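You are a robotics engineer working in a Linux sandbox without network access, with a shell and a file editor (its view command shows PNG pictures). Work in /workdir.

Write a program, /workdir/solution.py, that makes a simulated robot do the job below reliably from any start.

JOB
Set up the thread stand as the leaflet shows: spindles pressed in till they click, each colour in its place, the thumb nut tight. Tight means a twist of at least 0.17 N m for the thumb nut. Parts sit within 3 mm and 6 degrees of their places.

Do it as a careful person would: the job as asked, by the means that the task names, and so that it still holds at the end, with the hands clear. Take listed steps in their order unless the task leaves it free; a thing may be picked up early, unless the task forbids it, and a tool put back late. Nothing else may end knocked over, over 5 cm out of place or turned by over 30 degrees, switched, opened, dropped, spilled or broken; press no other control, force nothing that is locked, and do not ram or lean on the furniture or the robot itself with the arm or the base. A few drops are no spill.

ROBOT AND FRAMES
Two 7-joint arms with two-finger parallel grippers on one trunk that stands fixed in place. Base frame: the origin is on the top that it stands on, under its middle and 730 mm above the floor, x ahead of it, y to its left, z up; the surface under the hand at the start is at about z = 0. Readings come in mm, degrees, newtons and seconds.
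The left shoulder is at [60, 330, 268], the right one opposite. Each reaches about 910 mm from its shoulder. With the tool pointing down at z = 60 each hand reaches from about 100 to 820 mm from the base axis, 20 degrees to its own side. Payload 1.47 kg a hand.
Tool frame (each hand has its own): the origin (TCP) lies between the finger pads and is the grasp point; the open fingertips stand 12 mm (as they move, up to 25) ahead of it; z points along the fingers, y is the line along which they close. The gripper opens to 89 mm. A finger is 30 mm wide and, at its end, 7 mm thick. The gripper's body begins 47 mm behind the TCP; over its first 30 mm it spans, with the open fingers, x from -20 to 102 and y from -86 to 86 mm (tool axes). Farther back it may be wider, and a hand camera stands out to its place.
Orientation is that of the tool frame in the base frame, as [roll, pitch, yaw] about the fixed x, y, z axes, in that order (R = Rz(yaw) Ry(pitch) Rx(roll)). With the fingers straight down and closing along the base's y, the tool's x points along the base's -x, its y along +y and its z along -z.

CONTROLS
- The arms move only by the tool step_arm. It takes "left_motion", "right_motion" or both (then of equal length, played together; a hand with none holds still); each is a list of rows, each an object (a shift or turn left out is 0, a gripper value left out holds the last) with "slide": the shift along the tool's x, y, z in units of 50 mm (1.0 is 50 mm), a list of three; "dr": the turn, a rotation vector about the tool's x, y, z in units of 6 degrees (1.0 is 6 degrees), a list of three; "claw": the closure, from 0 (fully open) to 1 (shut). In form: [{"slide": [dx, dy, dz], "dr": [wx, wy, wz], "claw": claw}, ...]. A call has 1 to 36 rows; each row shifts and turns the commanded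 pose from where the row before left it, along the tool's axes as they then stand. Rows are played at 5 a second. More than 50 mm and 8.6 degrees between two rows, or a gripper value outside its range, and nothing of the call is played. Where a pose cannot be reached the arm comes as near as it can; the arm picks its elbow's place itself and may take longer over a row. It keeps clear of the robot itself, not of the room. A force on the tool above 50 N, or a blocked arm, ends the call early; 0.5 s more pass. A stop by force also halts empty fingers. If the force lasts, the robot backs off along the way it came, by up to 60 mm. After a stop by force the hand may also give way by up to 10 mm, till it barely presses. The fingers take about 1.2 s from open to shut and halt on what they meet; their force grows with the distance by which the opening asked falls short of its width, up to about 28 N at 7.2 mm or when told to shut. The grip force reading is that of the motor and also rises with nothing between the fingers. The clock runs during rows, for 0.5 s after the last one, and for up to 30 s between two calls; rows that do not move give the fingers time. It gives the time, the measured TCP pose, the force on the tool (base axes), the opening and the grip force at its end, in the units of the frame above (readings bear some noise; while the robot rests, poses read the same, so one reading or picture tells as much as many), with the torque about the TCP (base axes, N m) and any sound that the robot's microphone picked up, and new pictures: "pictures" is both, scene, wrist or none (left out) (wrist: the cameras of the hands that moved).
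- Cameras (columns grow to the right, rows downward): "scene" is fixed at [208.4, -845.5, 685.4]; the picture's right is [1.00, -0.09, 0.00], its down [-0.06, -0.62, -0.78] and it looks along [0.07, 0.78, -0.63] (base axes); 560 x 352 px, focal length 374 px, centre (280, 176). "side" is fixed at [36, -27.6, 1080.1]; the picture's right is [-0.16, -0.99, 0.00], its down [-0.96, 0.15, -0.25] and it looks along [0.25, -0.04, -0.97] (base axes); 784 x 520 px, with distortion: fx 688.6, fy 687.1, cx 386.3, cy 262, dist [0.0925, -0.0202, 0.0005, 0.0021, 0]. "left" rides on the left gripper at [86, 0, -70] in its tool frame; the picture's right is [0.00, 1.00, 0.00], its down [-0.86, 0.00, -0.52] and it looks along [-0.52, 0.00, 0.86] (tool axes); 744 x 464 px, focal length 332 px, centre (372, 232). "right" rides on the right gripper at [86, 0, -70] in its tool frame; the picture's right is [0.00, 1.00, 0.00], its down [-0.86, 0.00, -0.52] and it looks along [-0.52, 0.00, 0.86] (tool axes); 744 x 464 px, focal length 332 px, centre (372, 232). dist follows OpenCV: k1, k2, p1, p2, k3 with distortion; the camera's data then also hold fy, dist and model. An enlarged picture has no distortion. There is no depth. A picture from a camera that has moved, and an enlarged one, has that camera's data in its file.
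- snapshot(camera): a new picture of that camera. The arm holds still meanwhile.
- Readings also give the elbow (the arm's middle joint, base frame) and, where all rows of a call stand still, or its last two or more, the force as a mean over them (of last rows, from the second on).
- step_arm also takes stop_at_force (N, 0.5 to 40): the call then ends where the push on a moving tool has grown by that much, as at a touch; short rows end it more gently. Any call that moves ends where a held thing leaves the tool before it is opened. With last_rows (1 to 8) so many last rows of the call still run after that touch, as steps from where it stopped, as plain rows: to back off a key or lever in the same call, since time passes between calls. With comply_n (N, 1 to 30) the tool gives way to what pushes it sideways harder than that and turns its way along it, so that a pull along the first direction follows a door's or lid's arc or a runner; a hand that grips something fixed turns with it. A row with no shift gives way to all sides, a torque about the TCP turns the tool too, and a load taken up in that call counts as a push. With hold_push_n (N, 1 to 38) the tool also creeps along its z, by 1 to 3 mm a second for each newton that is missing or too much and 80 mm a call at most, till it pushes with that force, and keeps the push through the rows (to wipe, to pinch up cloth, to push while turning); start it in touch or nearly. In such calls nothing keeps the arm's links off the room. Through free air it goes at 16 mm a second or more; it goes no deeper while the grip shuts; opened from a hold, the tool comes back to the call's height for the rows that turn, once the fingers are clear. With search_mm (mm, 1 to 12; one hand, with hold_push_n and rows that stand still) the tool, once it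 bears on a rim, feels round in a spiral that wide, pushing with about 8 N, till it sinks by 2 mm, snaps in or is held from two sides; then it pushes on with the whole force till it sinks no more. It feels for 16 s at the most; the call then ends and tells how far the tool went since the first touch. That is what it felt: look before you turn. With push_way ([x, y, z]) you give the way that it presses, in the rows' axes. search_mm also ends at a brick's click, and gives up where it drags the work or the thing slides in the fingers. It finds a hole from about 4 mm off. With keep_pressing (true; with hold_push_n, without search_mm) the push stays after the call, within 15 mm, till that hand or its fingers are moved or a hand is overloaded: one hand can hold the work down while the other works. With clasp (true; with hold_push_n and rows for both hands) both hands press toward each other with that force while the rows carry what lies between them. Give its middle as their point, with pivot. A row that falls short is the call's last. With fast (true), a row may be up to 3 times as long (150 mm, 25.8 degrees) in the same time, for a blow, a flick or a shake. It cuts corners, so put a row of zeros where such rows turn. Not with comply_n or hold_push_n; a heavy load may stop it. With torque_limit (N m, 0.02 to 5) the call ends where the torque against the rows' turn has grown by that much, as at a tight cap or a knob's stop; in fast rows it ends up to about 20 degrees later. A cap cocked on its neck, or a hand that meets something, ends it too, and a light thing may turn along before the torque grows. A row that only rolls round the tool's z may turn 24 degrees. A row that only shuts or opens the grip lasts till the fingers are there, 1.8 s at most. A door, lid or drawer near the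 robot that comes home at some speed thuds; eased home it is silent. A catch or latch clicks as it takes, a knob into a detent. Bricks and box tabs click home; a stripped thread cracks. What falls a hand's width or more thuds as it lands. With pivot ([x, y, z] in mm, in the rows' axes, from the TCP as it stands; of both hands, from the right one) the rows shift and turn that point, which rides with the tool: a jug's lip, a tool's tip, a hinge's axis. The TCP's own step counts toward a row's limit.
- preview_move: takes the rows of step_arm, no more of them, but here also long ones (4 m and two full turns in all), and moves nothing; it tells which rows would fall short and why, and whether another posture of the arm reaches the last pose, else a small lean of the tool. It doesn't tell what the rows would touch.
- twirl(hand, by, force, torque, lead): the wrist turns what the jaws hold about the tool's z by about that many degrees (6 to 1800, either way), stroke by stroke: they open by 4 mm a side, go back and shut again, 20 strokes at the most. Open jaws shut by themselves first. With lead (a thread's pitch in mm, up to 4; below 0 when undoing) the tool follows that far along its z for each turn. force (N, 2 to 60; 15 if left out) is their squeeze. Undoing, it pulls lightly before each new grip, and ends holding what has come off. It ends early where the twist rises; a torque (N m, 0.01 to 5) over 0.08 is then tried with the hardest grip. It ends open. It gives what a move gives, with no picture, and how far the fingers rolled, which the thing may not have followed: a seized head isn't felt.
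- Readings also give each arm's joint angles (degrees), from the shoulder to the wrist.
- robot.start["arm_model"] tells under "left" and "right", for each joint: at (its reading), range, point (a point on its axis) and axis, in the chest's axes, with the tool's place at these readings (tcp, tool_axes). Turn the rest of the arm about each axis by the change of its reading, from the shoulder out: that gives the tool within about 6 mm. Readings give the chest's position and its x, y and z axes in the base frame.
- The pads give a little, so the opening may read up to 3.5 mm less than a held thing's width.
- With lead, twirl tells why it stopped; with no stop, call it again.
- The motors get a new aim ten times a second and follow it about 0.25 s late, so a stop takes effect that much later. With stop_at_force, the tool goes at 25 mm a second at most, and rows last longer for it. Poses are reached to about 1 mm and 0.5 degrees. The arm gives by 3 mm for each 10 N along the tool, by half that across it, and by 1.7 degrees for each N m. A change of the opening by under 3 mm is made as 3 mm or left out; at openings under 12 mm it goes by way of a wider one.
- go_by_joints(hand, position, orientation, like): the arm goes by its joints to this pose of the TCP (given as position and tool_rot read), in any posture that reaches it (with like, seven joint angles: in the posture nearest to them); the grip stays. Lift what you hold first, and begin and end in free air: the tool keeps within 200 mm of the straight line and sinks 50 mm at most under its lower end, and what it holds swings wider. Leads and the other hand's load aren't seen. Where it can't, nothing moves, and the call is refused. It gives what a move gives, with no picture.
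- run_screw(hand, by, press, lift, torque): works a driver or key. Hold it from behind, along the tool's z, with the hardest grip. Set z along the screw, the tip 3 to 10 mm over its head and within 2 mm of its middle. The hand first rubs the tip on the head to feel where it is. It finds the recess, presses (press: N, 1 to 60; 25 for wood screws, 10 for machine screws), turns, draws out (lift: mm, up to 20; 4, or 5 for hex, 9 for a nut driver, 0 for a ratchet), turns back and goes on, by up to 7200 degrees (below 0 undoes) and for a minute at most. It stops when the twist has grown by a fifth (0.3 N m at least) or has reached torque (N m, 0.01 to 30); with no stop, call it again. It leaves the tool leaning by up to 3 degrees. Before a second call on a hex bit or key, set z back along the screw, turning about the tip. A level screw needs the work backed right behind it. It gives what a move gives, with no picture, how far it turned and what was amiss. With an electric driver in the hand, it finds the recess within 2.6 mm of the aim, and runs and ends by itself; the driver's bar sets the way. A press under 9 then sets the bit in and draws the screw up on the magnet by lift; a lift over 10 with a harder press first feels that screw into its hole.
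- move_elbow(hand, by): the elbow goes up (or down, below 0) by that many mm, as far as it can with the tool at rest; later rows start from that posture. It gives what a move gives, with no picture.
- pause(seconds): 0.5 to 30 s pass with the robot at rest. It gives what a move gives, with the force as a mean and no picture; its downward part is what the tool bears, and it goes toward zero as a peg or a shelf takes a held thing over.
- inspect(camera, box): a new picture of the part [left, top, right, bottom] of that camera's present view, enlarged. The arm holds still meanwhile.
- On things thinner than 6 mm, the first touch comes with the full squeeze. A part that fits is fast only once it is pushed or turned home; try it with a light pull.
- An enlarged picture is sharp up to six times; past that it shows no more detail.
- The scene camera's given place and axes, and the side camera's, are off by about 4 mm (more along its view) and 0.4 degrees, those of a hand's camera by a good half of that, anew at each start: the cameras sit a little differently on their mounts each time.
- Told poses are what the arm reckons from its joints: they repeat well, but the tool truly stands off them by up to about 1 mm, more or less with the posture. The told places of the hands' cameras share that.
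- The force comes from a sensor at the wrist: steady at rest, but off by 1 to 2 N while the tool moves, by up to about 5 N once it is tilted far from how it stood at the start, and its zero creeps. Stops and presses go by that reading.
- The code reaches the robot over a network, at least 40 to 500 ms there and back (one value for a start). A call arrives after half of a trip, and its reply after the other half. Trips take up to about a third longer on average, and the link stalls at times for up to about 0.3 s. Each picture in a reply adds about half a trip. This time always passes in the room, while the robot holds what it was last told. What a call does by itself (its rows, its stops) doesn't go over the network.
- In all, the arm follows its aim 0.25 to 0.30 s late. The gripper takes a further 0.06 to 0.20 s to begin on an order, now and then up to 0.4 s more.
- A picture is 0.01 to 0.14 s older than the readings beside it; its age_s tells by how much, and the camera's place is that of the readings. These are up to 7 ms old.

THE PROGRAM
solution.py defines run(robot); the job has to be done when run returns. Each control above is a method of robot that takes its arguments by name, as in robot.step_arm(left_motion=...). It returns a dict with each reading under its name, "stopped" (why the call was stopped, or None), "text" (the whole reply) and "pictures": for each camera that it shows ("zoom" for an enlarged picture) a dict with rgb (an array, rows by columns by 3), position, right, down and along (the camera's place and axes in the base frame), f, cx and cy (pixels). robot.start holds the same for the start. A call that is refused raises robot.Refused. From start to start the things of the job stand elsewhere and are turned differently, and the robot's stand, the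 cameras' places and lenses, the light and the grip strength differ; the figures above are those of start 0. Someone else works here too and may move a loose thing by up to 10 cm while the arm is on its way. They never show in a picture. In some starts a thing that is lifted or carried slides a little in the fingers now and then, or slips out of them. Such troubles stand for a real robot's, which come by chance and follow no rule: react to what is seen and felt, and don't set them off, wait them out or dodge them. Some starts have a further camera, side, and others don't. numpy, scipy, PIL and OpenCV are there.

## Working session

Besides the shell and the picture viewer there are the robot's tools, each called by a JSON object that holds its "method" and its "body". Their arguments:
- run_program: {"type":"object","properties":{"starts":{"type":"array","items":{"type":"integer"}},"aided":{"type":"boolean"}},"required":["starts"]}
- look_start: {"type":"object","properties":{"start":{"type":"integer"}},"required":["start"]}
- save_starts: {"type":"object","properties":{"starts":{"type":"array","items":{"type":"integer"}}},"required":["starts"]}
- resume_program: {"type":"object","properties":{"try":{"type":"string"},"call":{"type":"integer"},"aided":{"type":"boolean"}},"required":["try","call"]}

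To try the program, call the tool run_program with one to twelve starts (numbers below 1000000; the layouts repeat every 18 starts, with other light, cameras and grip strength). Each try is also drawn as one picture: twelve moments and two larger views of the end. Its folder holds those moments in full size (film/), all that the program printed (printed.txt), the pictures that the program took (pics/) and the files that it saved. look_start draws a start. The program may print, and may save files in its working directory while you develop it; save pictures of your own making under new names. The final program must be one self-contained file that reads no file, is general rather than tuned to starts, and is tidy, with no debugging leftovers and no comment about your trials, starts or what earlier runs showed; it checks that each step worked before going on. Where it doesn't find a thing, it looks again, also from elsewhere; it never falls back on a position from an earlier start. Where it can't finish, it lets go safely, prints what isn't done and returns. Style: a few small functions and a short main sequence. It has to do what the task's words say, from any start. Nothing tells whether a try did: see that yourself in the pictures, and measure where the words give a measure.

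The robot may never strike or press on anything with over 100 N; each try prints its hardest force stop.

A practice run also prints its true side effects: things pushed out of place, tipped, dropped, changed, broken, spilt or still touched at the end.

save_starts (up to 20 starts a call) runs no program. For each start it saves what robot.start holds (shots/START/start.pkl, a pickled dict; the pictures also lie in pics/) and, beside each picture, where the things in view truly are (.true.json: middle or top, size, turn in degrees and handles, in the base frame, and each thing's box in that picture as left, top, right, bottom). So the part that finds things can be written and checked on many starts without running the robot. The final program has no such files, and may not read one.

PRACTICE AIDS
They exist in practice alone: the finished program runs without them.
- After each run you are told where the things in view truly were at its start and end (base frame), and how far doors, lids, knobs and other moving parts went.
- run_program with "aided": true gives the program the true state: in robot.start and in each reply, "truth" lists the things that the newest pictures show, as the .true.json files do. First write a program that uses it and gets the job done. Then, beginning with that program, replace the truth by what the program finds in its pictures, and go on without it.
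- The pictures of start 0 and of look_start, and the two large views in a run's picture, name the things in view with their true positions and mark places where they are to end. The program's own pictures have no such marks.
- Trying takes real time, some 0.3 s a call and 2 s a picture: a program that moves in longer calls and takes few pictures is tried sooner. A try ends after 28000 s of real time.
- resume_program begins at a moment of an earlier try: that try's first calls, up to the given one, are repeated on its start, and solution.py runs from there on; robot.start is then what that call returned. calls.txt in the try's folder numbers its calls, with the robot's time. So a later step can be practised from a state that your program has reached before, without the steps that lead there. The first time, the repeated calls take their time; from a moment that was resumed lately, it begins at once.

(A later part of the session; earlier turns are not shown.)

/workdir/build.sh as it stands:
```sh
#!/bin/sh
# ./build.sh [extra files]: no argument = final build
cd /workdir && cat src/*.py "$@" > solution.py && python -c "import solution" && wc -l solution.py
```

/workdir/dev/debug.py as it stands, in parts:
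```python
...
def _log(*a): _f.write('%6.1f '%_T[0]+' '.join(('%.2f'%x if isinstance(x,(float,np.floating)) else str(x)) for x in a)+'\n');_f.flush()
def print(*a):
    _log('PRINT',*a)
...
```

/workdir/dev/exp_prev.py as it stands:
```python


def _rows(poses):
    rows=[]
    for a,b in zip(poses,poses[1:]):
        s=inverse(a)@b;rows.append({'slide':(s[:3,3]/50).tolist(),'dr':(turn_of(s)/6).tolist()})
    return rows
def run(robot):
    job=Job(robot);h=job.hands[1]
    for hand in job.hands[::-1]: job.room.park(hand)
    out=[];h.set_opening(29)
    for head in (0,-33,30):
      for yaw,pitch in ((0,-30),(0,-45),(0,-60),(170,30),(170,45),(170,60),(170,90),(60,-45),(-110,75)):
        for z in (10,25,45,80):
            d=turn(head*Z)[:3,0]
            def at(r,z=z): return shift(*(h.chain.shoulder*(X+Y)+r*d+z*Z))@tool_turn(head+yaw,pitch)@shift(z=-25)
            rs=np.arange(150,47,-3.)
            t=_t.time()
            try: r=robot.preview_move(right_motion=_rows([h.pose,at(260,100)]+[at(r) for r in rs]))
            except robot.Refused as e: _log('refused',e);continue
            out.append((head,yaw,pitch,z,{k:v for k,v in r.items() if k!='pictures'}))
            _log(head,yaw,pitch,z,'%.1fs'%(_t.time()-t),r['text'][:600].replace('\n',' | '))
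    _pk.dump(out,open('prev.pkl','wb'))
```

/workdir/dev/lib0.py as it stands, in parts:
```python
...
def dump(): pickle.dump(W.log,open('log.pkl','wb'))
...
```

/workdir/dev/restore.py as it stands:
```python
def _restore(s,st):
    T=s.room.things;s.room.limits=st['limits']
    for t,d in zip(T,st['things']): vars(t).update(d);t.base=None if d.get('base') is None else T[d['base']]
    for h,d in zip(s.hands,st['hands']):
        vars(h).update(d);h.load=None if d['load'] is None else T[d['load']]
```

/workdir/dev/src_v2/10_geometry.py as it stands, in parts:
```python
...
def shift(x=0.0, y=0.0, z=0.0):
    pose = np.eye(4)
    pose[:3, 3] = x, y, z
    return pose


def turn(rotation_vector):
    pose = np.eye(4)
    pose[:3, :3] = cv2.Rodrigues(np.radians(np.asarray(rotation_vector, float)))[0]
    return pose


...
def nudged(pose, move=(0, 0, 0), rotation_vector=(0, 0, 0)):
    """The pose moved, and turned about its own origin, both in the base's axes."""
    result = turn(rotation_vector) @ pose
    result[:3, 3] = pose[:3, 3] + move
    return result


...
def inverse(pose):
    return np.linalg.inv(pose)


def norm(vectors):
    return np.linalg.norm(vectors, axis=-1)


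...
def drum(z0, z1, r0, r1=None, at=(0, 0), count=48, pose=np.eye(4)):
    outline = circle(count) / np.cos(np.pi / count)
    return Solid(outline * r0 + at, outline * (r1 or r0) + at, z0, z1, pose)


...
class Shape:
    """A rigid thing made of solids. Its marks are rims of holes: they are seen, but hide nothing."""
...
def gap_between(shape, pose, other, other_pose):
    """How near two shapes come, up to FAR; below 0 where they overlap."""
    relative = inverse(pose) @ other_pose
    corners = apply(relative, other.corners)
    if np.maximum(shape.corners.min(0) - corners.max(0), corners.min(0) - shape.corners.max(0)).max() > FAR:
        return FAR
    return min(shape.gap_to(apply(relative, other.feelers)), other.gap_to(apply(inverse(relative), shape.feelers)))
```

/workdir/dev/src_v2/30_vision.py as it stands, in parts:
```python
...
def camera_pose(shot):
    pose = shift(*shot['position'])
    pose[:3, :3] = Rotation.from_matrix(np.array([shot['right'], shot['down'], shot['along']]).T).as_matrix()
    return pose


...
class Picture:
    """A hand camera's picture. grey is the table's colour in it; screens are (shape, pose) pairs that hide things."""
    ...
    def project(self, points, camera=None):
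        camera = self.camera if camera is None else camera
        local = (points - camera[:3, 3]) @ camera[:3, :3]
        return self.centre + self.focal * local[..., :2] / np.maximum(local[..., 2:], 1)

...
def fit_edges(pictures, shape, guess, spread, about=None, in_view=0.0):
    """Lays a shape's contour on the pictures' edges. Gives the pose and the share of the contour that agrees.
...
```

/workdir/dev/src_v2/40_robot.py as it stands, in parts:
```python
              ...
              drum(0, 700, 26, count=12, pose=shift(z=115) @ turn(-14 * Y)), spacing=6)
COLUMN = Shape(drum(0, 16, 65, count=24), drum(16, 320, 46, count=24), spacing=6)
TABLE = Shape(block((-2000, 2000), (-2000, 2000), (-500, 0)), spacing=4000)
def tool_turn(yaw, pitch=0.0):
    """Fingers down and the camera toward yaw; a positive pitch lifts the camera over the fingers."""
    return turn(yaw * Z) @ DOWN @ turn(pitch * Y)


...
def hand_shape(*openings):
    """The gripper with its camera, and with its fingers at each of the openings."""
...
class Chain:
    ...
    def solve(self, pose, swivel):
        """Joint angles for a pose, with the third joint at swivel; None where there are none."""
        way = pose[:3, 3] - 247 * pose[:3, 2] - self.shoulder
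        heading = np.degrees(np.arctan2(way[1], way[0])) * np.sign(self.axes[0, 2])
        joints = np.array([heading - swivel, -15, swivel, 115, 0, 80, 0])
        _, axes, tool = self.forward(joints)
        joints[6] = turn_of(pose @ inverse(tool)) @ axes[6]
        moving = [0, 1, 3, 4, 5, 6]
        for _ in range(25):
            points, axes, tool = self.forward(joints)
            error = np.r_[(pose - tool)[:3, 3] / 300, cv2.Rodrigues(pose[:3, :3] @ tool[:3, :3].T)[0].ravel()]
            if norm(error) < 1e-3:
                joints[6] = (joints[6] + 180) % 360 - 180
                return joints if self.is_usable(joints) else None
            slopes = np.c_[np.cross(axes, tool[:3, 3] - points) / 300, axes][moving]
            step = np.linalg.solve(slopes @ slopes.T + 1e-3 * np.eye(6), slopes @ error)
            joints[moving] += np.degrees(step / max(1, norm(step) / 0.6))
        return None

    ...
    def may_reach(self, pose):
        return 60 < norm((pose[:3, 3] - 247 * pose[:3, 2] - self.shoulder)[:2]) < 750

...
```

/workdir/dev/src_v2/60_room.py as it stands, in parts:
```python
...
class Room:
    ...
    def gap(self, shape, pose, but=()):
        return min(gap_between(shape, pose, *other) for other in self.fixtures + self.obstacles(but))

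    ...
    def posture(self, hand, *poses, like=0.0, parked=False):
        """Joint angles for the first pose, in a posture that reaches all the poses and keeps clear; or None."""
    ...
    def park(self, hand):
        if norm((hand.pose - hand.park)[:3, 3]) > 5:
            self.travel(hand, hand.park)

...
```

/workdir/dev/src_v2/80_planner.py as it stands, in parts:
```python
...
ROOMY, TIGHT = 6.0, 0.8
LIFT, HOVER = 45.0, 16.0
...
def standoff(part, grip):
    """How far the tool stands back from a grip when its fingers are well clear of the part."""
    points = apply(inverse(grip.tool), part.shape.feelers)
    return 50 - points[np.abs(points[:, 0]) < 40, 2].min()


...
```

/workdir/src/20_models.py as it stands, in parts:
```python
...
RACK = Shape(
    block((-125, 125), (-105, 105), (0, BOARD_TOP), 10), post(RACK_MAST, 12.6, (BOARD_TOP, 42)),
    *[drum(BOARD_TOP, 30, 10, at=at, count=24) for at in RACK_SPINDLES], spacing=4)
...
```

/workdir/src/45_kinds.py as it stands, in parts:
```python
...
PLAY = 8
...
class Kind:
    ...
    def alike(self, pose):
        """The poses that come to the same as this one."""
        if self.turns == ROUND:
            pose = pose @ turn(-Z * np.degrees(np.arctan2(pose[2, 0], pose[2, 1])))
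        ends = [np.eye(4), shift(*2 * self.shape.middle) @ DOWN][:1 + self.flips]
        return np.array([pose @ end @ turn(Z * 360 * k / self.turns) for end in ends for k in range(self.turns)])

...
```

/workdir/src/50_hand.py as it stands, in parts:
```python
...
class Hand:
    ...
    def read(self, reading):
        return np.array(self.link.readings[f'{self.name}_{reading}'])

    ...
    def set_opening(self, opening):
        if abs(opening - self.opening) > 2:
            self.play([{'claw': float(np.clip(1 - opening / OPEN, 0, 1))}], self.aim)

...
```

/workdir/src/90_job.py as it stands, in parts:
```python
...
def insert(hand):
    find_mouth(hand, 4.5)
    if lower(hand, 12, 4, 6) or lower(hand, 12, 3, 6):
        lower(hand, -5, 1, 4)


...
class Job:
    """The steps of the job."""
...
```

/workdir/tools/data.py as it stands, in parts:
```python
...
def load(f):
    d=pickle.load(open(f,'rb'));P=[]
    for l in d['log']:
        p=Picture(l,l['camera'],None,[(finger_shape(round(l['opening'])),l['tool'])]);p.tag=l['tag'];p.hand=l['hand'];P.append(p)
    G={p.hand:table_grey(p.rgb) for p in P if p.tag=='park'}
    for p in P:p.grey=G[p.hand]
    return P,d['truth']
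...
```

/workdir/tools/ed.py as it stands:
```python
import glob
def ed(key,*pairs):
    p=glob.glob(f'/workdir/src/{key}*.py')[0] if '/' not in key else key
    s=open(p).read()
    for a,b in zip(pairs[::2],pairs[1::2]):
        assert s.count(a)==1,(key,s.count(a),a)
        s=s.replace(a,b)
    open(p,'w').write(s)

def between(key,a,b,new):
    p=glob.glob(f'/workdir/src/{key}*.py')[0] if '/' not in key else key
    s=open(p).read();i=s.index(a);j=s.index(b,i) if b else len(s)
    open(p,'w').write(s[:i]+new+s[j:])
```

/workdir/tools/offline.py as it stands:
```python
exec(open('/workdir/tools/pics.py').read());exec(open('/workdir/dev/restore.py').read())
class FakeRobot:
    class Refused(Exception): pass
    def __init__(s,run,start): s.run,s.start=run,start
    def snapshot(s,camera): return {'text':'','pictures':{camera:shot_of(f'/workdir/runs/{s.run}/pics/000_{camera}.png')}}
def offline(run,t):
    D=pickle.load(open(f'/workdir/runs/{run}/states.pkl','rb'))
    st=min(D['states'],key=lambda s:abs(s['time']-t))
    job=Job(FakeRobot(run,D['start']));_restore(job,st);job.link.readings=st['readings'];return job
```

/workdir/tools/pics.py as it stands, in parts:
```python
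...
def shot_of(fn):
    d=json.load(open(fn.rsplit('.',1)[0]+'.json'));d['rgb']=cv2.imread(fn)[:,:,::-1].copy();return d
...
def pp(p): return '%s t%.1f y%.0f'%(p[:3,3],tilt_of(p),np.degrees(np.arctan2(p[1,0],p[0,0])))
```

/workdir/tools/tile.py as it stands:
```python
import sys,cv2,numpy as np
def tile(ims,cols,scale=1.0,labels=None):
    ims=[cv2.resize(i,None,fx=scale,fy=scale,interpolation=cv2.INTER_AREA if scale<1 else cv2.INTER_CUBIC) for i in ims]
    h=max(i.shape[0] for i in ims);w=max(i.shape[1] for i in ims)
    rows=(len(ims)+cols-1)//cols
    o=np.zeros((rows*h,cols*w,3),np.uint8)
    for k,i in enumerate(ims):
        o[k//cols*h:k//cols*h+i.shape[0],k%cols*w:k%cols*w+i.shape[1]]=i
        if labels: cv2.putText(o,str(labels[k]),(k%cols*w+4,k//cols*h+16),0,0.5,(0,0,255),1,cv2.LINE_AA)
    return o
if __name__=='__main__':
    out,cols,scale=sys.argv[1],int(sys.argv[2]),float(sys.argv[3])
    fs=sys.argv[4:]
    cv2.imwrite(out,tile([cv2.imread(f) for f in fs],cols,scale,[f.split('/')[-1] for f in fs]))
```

View /tmp/t.png

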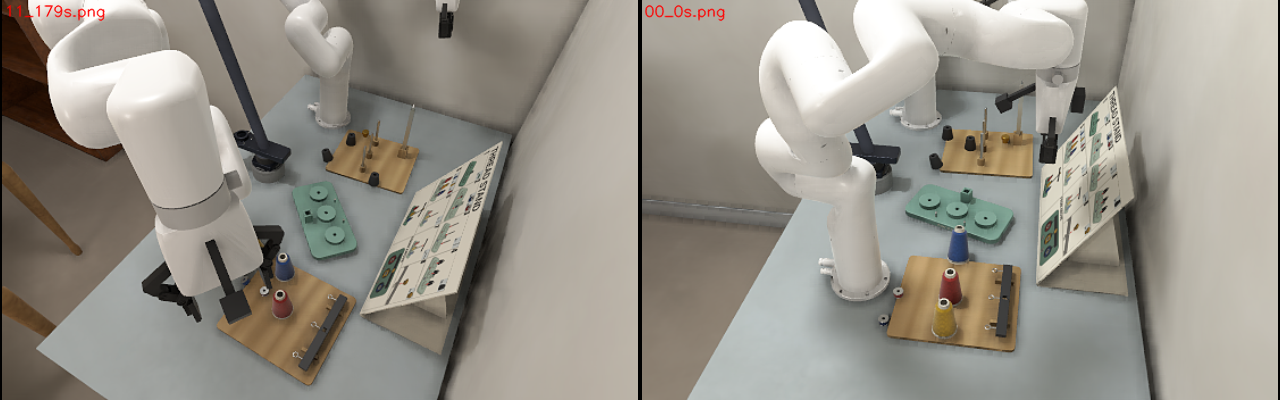

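```bash
cd /workdir && ls tools dev; nproc; cat tools/pics.py; python - <<'EOF'
exec(open('/workdir/tools/offline.py').read())
import collections,time
job=offline('015_start43',116);part=job.parts[0];h=job.hands[1];room=job.room
print(h.chain.shoulder,h.chain.limits.T,room.limits)
starts=part.kind.alike(part.pose)
for g in part.kind.grips:
    if g.pitch>50 or g.cost>2.1: continue
    shape=hand_shape(g.width,g.width+PLAY);s=''
    for pose in starts:
        tool=pose@g.tool
        path=[nudged(tool, LIFT * Z)] + [tool @ shift(z=-back) for back in np.linspace(5, standoff(part, g), 4)]
        if room.gap(shape,tool,but=[part])<=TIGHT: s+='x'
        elif min(room.gap(shape,p,but=[part]) for p in path)<=TIGHT: s+='p'
        else:
            ok=[room.posture(h,p,parked=True) is not None for p in (tool,path[0],path[-1])]
            s+='t' if not ok[0] else 'l' if not ok[1] else 's' if not ok[2] else 'O'
    print('%4.0f'%np.degrees(np.arctan2(g.tool[2,0],-g.tool[2,2])),inverse(g.tool)[:3,3].round(),round(g.cost,1),s)
EOF
```

```text
dev:
debug.py
e1.py
e2.py
e3.py
e4.py
e5.py
e6.py
exp_prev.py
lib0.py
mounts.pkl
restore.py
s4.py
src_v0
src_v1
src_v2
t1.py
t2.py
t3.py
t4.py
t5.py
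t6.py

tools:
cal.py
data.py
ed.py
lg.sh
meas.py
offline.py
pics.py
rep.sh
resume.py
summ.py
tile.py
2
import sys,json,glob,pickle,time
sys.path.insert(0,'/workdir/tools')
exec(''.join(open(f).read() for f in sorted(glob.glob('/workdir/src/*.py'))))
from tile import tile
np.set_printoptions(precision=1,suppress=True,linewidth=190)
def shot_of(fn):
    d=json.load(open(fn.rsplit('.',1)[0]+'.json'));d['rgb']=cv2.imread(fn)[:,:,::-1].copy();return d
def draw(pic,*items):
    im=pic.rgb[:,:,::-1].copy()
    for shape,pose in items:
        pts=apply(pose,shape.contour(apply(inverse(pose),pic.eye))[0]);pts=pts[pic.shows(pts)]
        for u,v in pic.project(pts): cv2.circle(im,(int(round(u*16)),int(round(v*16))),16,(255,0,255),-1,cv2.LINE_8,4)
    return im
def pp(p): return '%s t%.1f y%.0f'%(p[:3,3],tilt_of(p),np.degrees(np.arctan2(p[1,0],p[0,0])))
[  59.9 -329.8  267.8] [[-175. -116. -175.   -3. -175.  -95. -175.]
 [ 175.  118.  175.  181.  175.  178.  175.]] [625.9 483.3]
   0 [ 0. -0. 27.] 1.2 xttxxxxtttxxxttxxxxtttxxxxxxxxxxxxxxxxxxxxxxxxxx
   0 [ 7. -0. 27.] 1.6 tttxxxxxttxxxtxxxxxttxxxxxxxxxxxxxxxxxxxxxxxxxxx
   0 [-7. -0. 27.] 1.6 xtxxxxxttxxxxttxxxxxttxxxxxxxxxxxxxxxxxxxxxxxxxx
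   0 [ 0. -0. 29.] 1.9 xttxxxxtttxxxttxxxxtttxxxxxxxxxxxxxxxxxxxxxxxxxx
  15 [-2. -0. 27.] 1.2 xxxxxxxxxxxxxxxxxxxxxxxxxxxxxxxxxxxxxxxxxxxxxxxx
  15 [ 5. -0. 27.] 1.6 xxxxxxxxxxxxxxxxxxxxxxxxxxxxxxxxxxxxxxxxxxxxxxxx
  15 [-9. -0. 27.] 1.6 xxxxxxxxxxxxxxxxxxxxxxxxxxxxxxxxxxxxxxxxxxxxxxxx
  15 [-2. -0. 29.] 1.9 xtttxxxxxttxxxxxxxttxxxxxxxxxxxxxxxxxxxxxxxxxxxx
 -15 [ 2. -0. 27.] 1.2 xxxxxxxxxxxxxxxxxxxxxxxxxxxxxxxxxxxxxxxxxxxxxxxx
 -15 [ 9. -0. 27.] 1.6 xxxxxxxxxxxxxxxxxxxxxxxxxxxxxxxxxxxxxxxxxxxxxxxx
 -15 [-5. -0. 27.] 1.6 xxxxxxxxxxxxxxxxxxxxxxxxxxxxxxxxxxxxxxxxxxxxxxxx
 -15 [ 2. -0. 29.] 1.9 xxxxxxttxxxxxtttxxxxxttxxxxxxxxxxxxxxxxxxxxxxxxx
  30 [-3. -0. 26.] 1.2 xxxxxxxxxxxxxxxxxxxxxxxxxxxxxxxxxxxxxxxxxxxxxxxx
  30 [ 4. -0. 26.] 1.6 xxxxxxxxxxxxxxxxxxxxxxxxxxxxxxxxxxxxxxxxxxxxxxxx
  30 [-10.  -0.  26.] 1.6 xxxxxxxxxxxxxxxxxxxxxxxxxxxxxxxxxxxxxxxxxxxxxxxx
  30 [-4. -0. 28.] 1.9 xxxxxxxxxxxxxxxxxxxxxxxxxxxxxxxxxxxxxxxxxxxxxxxx
 -30 [ 3. -0. 26.] 1.2 xxxxxxxxxxxxxxxxxxxxxxxxxxxxxxxxxxxxxxxxxxxxxxxx
 -30 [10. -0. 26.] 1.6 xxxxxxxxxxxxxxxxxxxxxxxxxxxxxxxxxxxxxxxxxxxxxxxx
 -30 [-4. -0. 26.] 1.6 xxxxxxxxxxxxxxxxxxxxxxxxxxxxxxxxxxxxxxxxxxxxxxxx
 -30 [ 4. -0. 28.] 1.9 xxxxxxxxxxxxxxxxxxxxxxxxxxxxxxxxxxxxxxxxxxxxxxxx
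  45 [-4. -0. 25.] 1.1 xxxxxxxxxxxxxxxxxxxxxxxxxxxxxxxxxxxxxxxxxxxxxxxx
  45 [ 3. -0. 25.] 1.5 xxxxxxxxxxxxxxxxxxxxxxxxxxxxxxxxxxxxxxxxxxxxxxxx
  45 [-11.  -0.  25.] 1.5 xxxxxxxxxxxxxxxxxxxxxxxxxxxxxxxxxxxxxxxxxxxxxxxx
  45 [-16.  -0.  26.] 2.0 xxptlxxxxxxxxxxxxxxxxxxxxxxxxxxxxxxxxxxxxxxxxxxx
  45 [-6. -0. 27.] 1.7 xxxxxxxxxxxxxxxxxxxxxxxxxxxxxxxxxxxxxxxxxxxxxxxx
 -45 [ 4. -0. 25.] 1.1 xxxxxxxxxxxxxxxxxxxxxxxxxxxxxxxxxxxxxxxxxxxxxxxx
 -45 [11. -0. 25.] 1.5 xxxxxxxxxxxxxxxxxxxxxxxxxxxxxxxxxxxxxxxxxxxxxxxx
 -45 [-3. -0. 25.] 1.5 xxxxxxxxxxxxxxxxxxxxxxxxxxxxxxxxxxxxxxxxxxxxxxxx
 -45 [16. -0. 26.] 2.0 xxxxxxxxxxxxxxptlxxxxxxxxxxxxxxxxxxxxxxxxxxxxxxx
 -45 [ 6. -0. 27.] 1.7 xxxxxxxxxxxxxxxxxxxxxxxxxxxxxxxxxxxxxxxxxxxxxxxx
```

```bash
cd /workdir && python - <<'EOF'
import sys;sys.path.insert(0,'/workdir/tools')
from ed import *
ed('40',"COLUMN = Shape(drum(0, 16, 65, count=24), drum(16, 320, 46, count=24), spacing=6)",
"COLUMN = Shape(drum(0, 20, 65, count=24), drum(20, 320, 78, count=24), spacing=6)  # with the room that the arms leave it",
"""        return 60 < norm((pose[:3, 3] - 247 * pose[:3, 2] - self.shoulder)[:2]) < 750""",
"""        way = pose[:3, 3] - 247 * pose[:3, 2] - self.shoulder
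        return norm(way[:2]) > 60 and 160 < norm(way) < 750""")
EOF
cat > /tmp/m.py <<'EOF'
exec(open('/workdir/tools/offline.py').read())
def fmap(run,t,idx,hi,alone=False,maxp=95):
    job=offline(run,t);part=job.parts[idx];h=job.hands[hi];room=job.room
    print(run,part.name,pp(part.pose),h.chain.shoulder,'alone' if alone else '')
    but=job.parts if alone else [part]
    starts=part.kind.alike(part.pose)[:24]
    for g in part.kind.grips:
        if g.pitch>maxp: continue
        shape=hand_shape(g.width,g.width+PLAY);s=''
        for pose in starts:
            tool=pose@g.tool
            path=[nudged(tool, LIFT * Z)] + [tool @ shift(z=-back) for back in np.linspace(5, standoff(part, g), 4)]
            if not h.chain.may_reach(tool): s+='.'
            elif room.gap(shape,tool,but=but)<=TIGHT: s+='x'
            elif (gap:=min(room.gap(shape,p,but=but) for p in path))<=TIGHT: s+='p'
            else:
                ok=[room.posture(h,p,parked=True) is not None for p in (tool,path[0],path[-1])]
                s+='t' if not ok[0] else 'l' if not ok[1] else 's' if not ok[2] else str(int(min(gap,9)))
        if set(s)-set('.xt'): print('%4.0f'%np.degrees(np.arctan2(g.tool[2,0],-g.tool[2,2])),'%4.0f %3.0f'%tuple(inverse(g.tool)[[0,2],3]),round(g.cost,1),s)
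EOF
python - <<'EOF'
exec(open('/tmp/m.py').read())
fmap('015_start43',116,0,1);fmap('015_start43',116,1,1,True);fmap('015_start45',139,0,1);fmap('015_start53',743,13,0)
job=offline('015_start53',743);h=job.hands[0]
for p in ([170.1,334.6,55],[168.1,334.4,51.5],[168.5,337.1,37.8],[168.5,337.1,43.9],[168.5,337.1,51.4]):
    T=shift(*p)@tool_turn(8,-30);print(p,gap_between(hand_shape(30),T,*job.room.fixtures[2]).round(1),h.chain.solve(T,0))
EOF
```

```text
015_start43 red bobbin [ 210.3 -350.8    8. ] t0.0 y180 [  59.9 -329.8  267.8] 
  45  -16  26 2.0 ...xlxxxxxxxxxxxxxxx....
 -45   16  26 2.0 xxxxxxxx.......xlxxxxxxx
  60  -17  25 2.1 .xxxt4xxxxxxxxxxxxxxxx..
  60  -19  26 2.9 .xxxt6xxxxxxxxxxxxxxxx..
015_start43 blue bobbin [ 153.9 -347.5    4.2] t29.4 y-119 [  59.9 -329.8  267.8] alone
015_start45 red bobbin [ 150.1 -367.2    8. ] t0.0 y-180 [  59.8 -330.   268. ] 
015_start53 thumb nut [151.5 332.    8. ] t0.0 y-180 [ 59.8 330.  268.1] 
 -30   -3  35 1.6 42xxxxx...........xxxx25
[170.1, 334.6, 55] 5.5 [ -5.1 -25.9   0.  173.6   1.6  62.3   1.7]
[168.1, 334.4, 51.5] 4.4 [ -5.1 -25.5   0.  174.1   1.6  61.4   1.7]
[168.5, 337.1, 37.8] 4.1 [ -5.8 -21.2   0.  174.4   1.3  56.8   1.2]
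[168.5, 337.1, 43.9] 4.0 [ -5.8 -23.1   0.  174.3   1.3  58.8   1.2]
[168.5, 337.1, 51.4] 4.7 [ -5.8 -25.3   0.  174.    1.2  61.3   1.3]
```

```bash
cd /workdir && python - <<'EOF'
import sys;sys.path.insert(0,'/workdir/tools')
from ed import *
between('dev/exp_prev.py',"def run(robot):",None,'''def run(robot):
    job=Job(robot)
    for hand in job.hands[::-1]: job.room.park(hand)
    out=[]
    for h in job.hands:
     h.set_opening(29)
     for head in (-20,0,20):
      for yaw,pitch in ((0,-15),(0,-22),(0,-30),(0,-45),(170,45),(170,60),(20,-30)):
        for z in (8,14,20,40):
            d=turn(head*Z)[:3,0]
            def at(r,z=z): return shift(*(h.chain.shoulder*(X+Y)+r*d+z*Z))@tool_turn(head+yaw,pitch)@shift(z=-25)
            P=[h.pose,at(260,100)]+[at(r) for r in np.arange(104,70,-1.)]
            try: r=robot.preview_move(**{h.name+'_motion':_rows(P)})
            except robot.Refused as e: _log('refused',e);continue
            out.append((h.name,head,yaw,pitch,z,r['text'],P,h.chain.shoulder))
    _pk.dump(out,open('prev.pkl','wb'))
''')
EOF
./build.sh dev/debug.py dev/exp_prev.py
```

```text
1740 solution.py
```

{"method": "resume_program", "body": {"try": "015_start53", "call": 1}}

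```text
start 53: the program ran to its end; ended at 24 s after 174 calls; force stops 0; side effects: none; picture: runs/018_start53/film.png
truly, at the start (base frame, mm): thread stand base middle [199.0, -28.0, 25.0], turned -173.0 degrees; cone holder middle [196.0, 125.0, 17.0], turned 19.0 degrees; red thread cone middle [252.0, -348.0, 47.0], turned -85.0 degrees; cone holder middle [293.0, 252.0, 25.0], turned -112.0 degrees; yellow thread cone middle [186.0, -384.0, 47.0], turned 2.0 degrees; cone holder middle [336.0, 148.0, 25.0], turned -136.0 degrees; blue thread cone middle [245.0, -270.0, 47.0], turned -85.0 degrees; red bobbin middle [151.0, -260.0, 14.0], turned -161.0 degrees; blue bobbin middle [298.0, -283.0, 14.0], turned 174.0 degrees; mast middle [351.0, 299.0, 107.0], turned -91.0 degrees; thread guide bar middle [351.0, -340.0, 25.0], turned -85.0 degrees; spindle middle [255.0, 251.0, 58.0], turned -91.0 degrees; spindle middle [254.0, 186.0, 58.0], turned -91.0 degrees; parts board middle [270.0, 251.0, 21.0], turned -91.0 degrees; parts board middle [266.0, -347.0, 10.0], turned -85.0 degrees
truly, at the end (base frame, mm): thread stand base middle [199.0, -28.0, 25.0], turned -173.0 degrees; cone holder middle [196.0, 125.0, 17.0], turned 19.0 degrees; red thread cone middle [252.0, -348.0, 47.0], turned -85.0 degrees; cone holder middle [293.0, 252.0, 25.0], turned -112.0 degrees; yellow thread cone middle [186.0, -384.0, 47.0], turned 2.0 degrees; cone holder middle [336.0, 148.0, 25.0], turned -136.0 degrees; blue thread cone middle [245.0, -270.0, 47.0], turned -85.0 degrees; red bobbin middle [151.0, -260.0, 14.0], turned -161.0 degrees; blue bobbin middle [298.0, -283.0, 14.0], turned 174.0 degrees; mast middle [351.0, 299.0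, 107.0], turned -91.0 degrees; thread guide bar middle [351.0, -340.0, 25.0], turned -85.0 degrees; spindle middle [255.0, 251.0, 58.0], turned -91.0 degrees; spindle middle [254.0, 186.0, 58.0], turned -91.0 degrees; thumb nut middle [151.0, 332.0, 19.0], turned -48.0 degrees; parts board middle [266.0, -347.0, 10.0], turned -85.0 degrees; parts board middle [270.0, 251.0, 21.0], turned -91.0 degrees
```

```bash
cd /workdir && python - <<'EOF'
exec(open('/workdir/tools/offline.py').read())
job=offline('015_start53',743)
O=pickle.load(open('runs/018_start53/prev.pkl','rb'))
K=Shape(drum(27,38,71,82),drum(38,320,82),spacing=4)
R={}
for name,head,yaw,pitch,z,text,P,sh in O:
    m=re.findall(r'row (\d+): ([^;]*);',text);h=job.hands[name=='right']
    if m:
        k=int(m[0][0]);T=P[k];h.chain.is_usable=lambda j:True
        s='%3d %4.1f J%.0f'%(104-(k-2),gap_between(hand_shape(29),T,K,shift(*sh[:2])),h.chain.solve(T,0)[3])
    else: s='-'.ljust(13)
    R.setdefault((yaw,pitch,name[0],head),[]).append(s)
for k in sorted(R):
    if k[3]!=20 or k[2]=='l': print(*k,' | '.join(R[k]))
EOF
```

```text
0 -45 l -20  75  1.9 J166 |  81  1.9 J164 |  87  2.0 J163 |  89 -1.6 J163
0 -45 l 0  75  2.0 J166 |  81  2.0 J164 |  87  2.0 J163 |  90 -0.5 J163
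0 -45 l 20  75  1.9 J166 |  81  1.9 J164 |  87  2.0 J163 |  90 -0.6 J163
0 -45 r -20  76  2.6 J165 |  82  2.6 J164 |  88  2.0 J163 |  90 -0.6 J163
0 -45 r 0  76  2.6 J165 |  82  2.6 J164 |  88  2.1 J163 |  90 -0.5 J163
0 -30 l -20  82  1.3 J177 |  86  1.2 J176 |  89  0.7 J176 |  92 -1.0 J174
0 -30 l 0  83  1.5 J177 |  86  1.2 J176 |  90  1.5 J176 |  93  0.1 J174
0 -30 l 20  83  1.5 J177 |  86  1.2 J176 |  90  1.4 J176 |  93 -0.1 J174
0 -30 r -20  83  1.5 J177 |  86  1.2 J176 |  90  1.4 J176 |  93 -0.1 J174
0 -30 r 0  83  1.5 J177 |  86  1.2 J176 |  90  1.5 J176 |  93  0.1 J174
0 -22 l -20  84 -8.7 J184 |  87 -5.7 J184 |  89 -3.7 J183 |  93 -1.0 J181
0 -22 l 0  85 -7.9 J184 |  87 -5.9 J184 |  90 -2.9 J183 |  93 -0.8 J181
0 -22 l 20  85 -7.7 J184 |  87 -5.7 J184 |  90 -2.7 J183 |  93 -1.0 J181
0 -22 r -20  85 -7.7 J184 |  87 -5.7 J184 |  90 -2.7 J183 |  93 -1.0 J181
0 -22 r 0  85 -7.9 J184 |  87 -5.9 J184 |  90 -2.9 J183 |  93 -0.8 J181
0 -15 l -20  94 -13.6 J189 |  95 -12.6 J189 |  94 -13.6 J188 |  94 -13.6 J187
0 -15 l 0  97 -10.8 J189 |  96 -11.8 J188 |  96 -11.8 J188 |  96 -11.8 J186
0 -15 l 20  97 -10.6 J189 |  97 -10.6 J188 |  97 -10.6 J188 |  97 -10.6 J186
0 -15 r -20  96 -11.6 J189 |  96 -11.6 J189 |  96 -11.6 J188 |  96 -11.6 J186
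0 -15 r 0  97 -10.8 J189 |  96 -11.8 J189 |  96 -11.8 J188 |  96 -11.8 J186
20 -30 l -20  87  0.7 J177 |  91  0.7 J176 |  94  0.2 J175 |  98 -1.3 J174
20 -30 l 0  88  1.0 J177 |  91  0.7 J176 |  95  0.6 J175 |  99 -0.4 J174
20 -30 l 20  85 -1.4 J177 |  89 -0.6 J176 |  93 -0.5 J176 |  97 -2.4 J174
20 -30 r -20  88  1.5 J177 |  92  1.2 J176 |  95  0.5 J175 |  99 -0.3 J174
20 -30 r 0  88  1.0 J177 |  91  0.7 J176 |  95  0.6 J175 |  99 -0.4 J174
170 45 l -20  75 -20.2 J166 |  81 -14.2 J165 |  88 -7.3 J163 |  90 -5.3 J163
170 45 l 0  78 -17.3 J165 |  84 -11.4 J164 |  91 -4.4 J163 |  93 -2.4 J162
170 45 l 20  79 -16.2 J165 |  85 -10.3 J164 |  91 -4.3 J163 |  93 -2.4 J162
170 45 r -20  76 -19.2 J166 |  82 -13.2 J164 |  89 -6.3 J163 |  91 -4.3 J163
170 45 r 0  79 -16.3 J165 |  85 -10.4 J164 |  91 -4.4 J163 |  93 -2.4 J162
170 60 l -20 -             |  77 -1.2 J153 |  87  0.8 J151 |  88 -2.7 J152
170 60 l 0 -             |  80  0.3 J152 |  89  2.0 J151 |  90 -0.7 J151
170 60 l 20  71  1.0 J154 |  81  1.0 J152 |  90  2.5 J151 |  91  0.2 J151
170 60 r -20 -             |  79 -0.3 J153 |  88  1.3 J151 |  88 -2.7 J152
170 60 r 0 -             |  81  1.0 J152 |  90  2.5 J151 |  90 -0.7 J151
```

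```bash
cd /workdir && python tools/tile.py /tmp/t.png 2 1 runs/015_start51/f013_RACK_0.jpg runs/015_start51/f021_RACK_0.jpg; for d in runs/01[35]_start*; do echo -n "${d##*_}: "; for k in RACK TRAY LEAFLET; do echo -n "$k "; grep -E "(candidates|confirm) $k" $d/log.txt | awk '{if($7>m[$1])m[$1]=$7} END{for(t in m) printf "%s ",m[t]}'; done; echo; done; python - <<'EOF'
exec(open('/workdir/tools/pics.py').read())
print(glob.glob('/workdir/shots/7/pics/*'))
EOF
```

```text
start26: RACK 0.84 0.87 TRAY 0.74 0.82 LEAFLET 0.95 
start38: RACK 0.87 0.76 TRAY 0.75 0.76 LEAFLET 0.91 
start39: RACK 0.82 0.76 TRAY 0.80 0.78 LEAFLET 0.98 
start36: RACK 0.86 0.87 TRAY 0.88 0.75 0.79 0.78 LEAFLET 0.98 
start37: RACK 0.75 0.86 0.88 TRAY 0.90 0.74 0.74 LEAFLET 0.89 
start40: RACK 0.88 0.87 TRAY 0.72 0.79 0.87 LEAFLET 0.96 
start41: RACK 0.85 0.84 TRAY 0.79 0.74 LEAFLET 1.00 
start42: RACK 0.87 0.91 0.81 TRAY 0.86 0.76 0.79 LEAFLET 0.78 
start43: RACK 0.82 0.80 TRAY 0.76 0.83 LEAFLET 0.97 
start45: RACK 0.87 0.82 TRAY 0.91 0.77 0.79 LEAFLET 0.98 
start46: RACK 0.83 0.71 TRAY 0.86 0.73 0.73 LEAFLET 0.92 
start48: RACK 0.86 0.88 0.87 TRAY 0.73 0.87 0.70 LEAFLET 0.90 
start51: RACK 0.53 0.49 0.46 TRAY 0.74 LEAFLET 0.80 
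start52: RACK 0.58 0.87 0.87 0.51 TRAY 0.59 0.75 LEAFLET 0.84 
start53: RACK 0.82 0.88 TRAY 0.79 0.73 0.77 0.91 LEAFLET 0.91 
['/workdir/shots/7/pics/000_scene.png', '/workdir/shots/7/pics/000_left.json', '/workdir/shots/7/pics/000_left.png', '/workdir/shots/7/pics/000_side.true.json', '/workdir/shots/7/pics/000_scene.json', '/workdir/shots/7/pics/000_scene.true.json', '/workdir/shots/7/pics/000_right.true.json', '/workdir/shots/7/pics/000_right.png', '/workdir/shots/7/pics/000_left.true.json', '/workdir/shots/7/pics/000_side.json', '/workdir/shots/7/pics/000_right.json', '/workdir/shots/7/pics/000_side.png']
```

View /tmp/t.png

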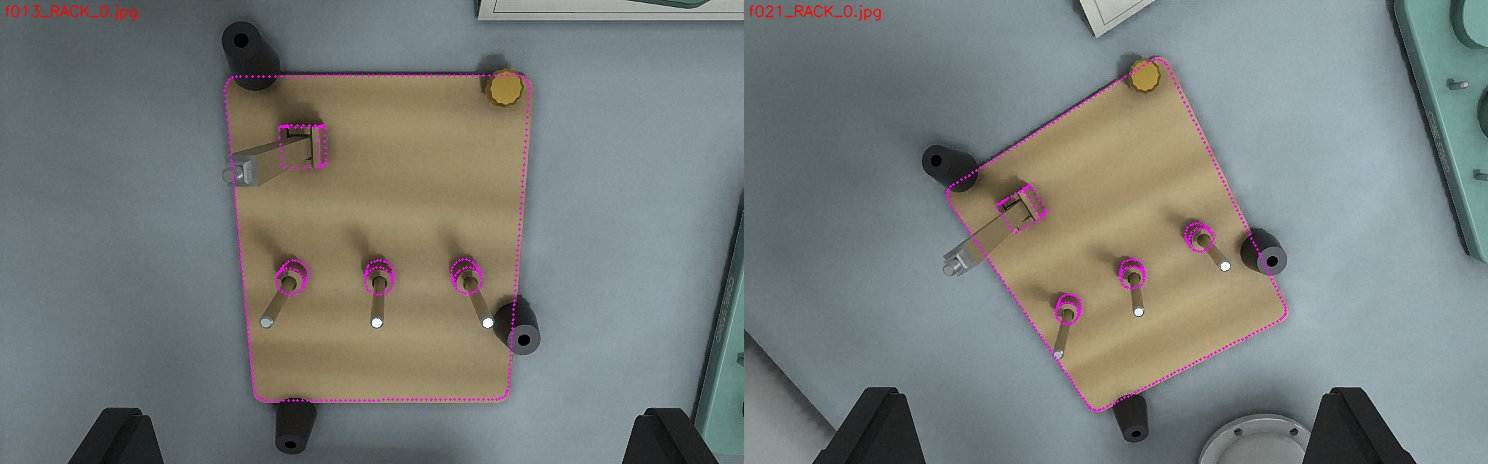

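```bash
cd /workdir && ls runs/015_start51/pics | grep png | tr '\n' ' '; python - <<'EOF'
exec(open('/workdir/tools/pics.py').read())
for f in sorted(glob.glob('runs/015_start51/pics/*.png'))[-6:]:
    s=shot_of(f);p=Picture(s,camera_pose(s))
    g=shift(327,341,0)
    print(f[-14:],[ (pp(a),round(b,2)) for a,b in (fit_edges([p],RACK,g,sp) for sp in ((4,4,.5,.1,.1,2),(5,5,4,.4,.4,2)))])
ims=[]
for k in (7,12,15,4):
    s=shot_of(f'shots/{k}/pics/000_scene.png');p=Picture(s,camera_pose(s))
    xs,ys=np.meshgrid(np.arange(-400,900,4.),np.arange(800,-1000,-4.))
    px=p.project(np.dstack([xs,ys,0*xs])).astype(np.float32)
    im=cv2.remap(s['rgb'][:,:,::-1].copy(),px,None,cv2.INTER_LINEAR)
    for y in range(-800,801,200): cv2.putText(im,str(y),(2,(800-y)//4),0,.35,(0,0,255));cv2.line(im,(0,(800-y)//4),(325,(800-y)//4),(0,0,255),1)
    ims.append(im)
cv2.imwrite('/tmp/t.png',np.hstack(ims))
EOF
```

```text
000_left.png 000_right.png 000_scene.png 000_side.png 001_left.png 002_right.png 007_right.png 013_left.png 017_zoom.png 018_zoom.png 022_zoom.png 023_zoom.png 024_zoom.png 026_zoom.png 030_zoom.png 031_zoom.png 035_left.png 036_zoom.png 040_zoom.png 041_zoom.png s/030_zoom.png [('[326.5 341.3   1. ] t0.0 y-0', np.float64(0.54)), ('[327.  340.5   5.5] t0.1 y-0', np.float64(0.82))]
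s/031_zoom.png [('[327.2 341.7   0.3] t0.0 y-0', np.float64(0.46)), ('[327.  340.5   5.6] t0.0 y-0', np.float64(0.81))]
s/035_left.png [('[325.3 341.4   0.9] t0.0 y-0', np.float64(0.65)), ('[326.  340.8   5.5] t0.0 y-0', np.float64(0.83))]
s/036_zoom.png [('[326.  341.8   0.6] t0.0 y-0', np.float64(0.5)), ('[326.2 340.8   5.7] t0.1 y-0', np.float64(0.84))]
s/040_zoom.png [('[326.7 340.1   0.9] t0.0 y-1', np.float64(0.52)), ('[327.7 339.9   5.6] t0.1 y-0', np.float64(0.84))]
s/041_zoom.png [('[327.5 341.    1.1] t0.0 y-0', np.float64(0.53)), ('[327.8 339.9   5.6] t0.1 y-0', np.float64(0.82))]
```

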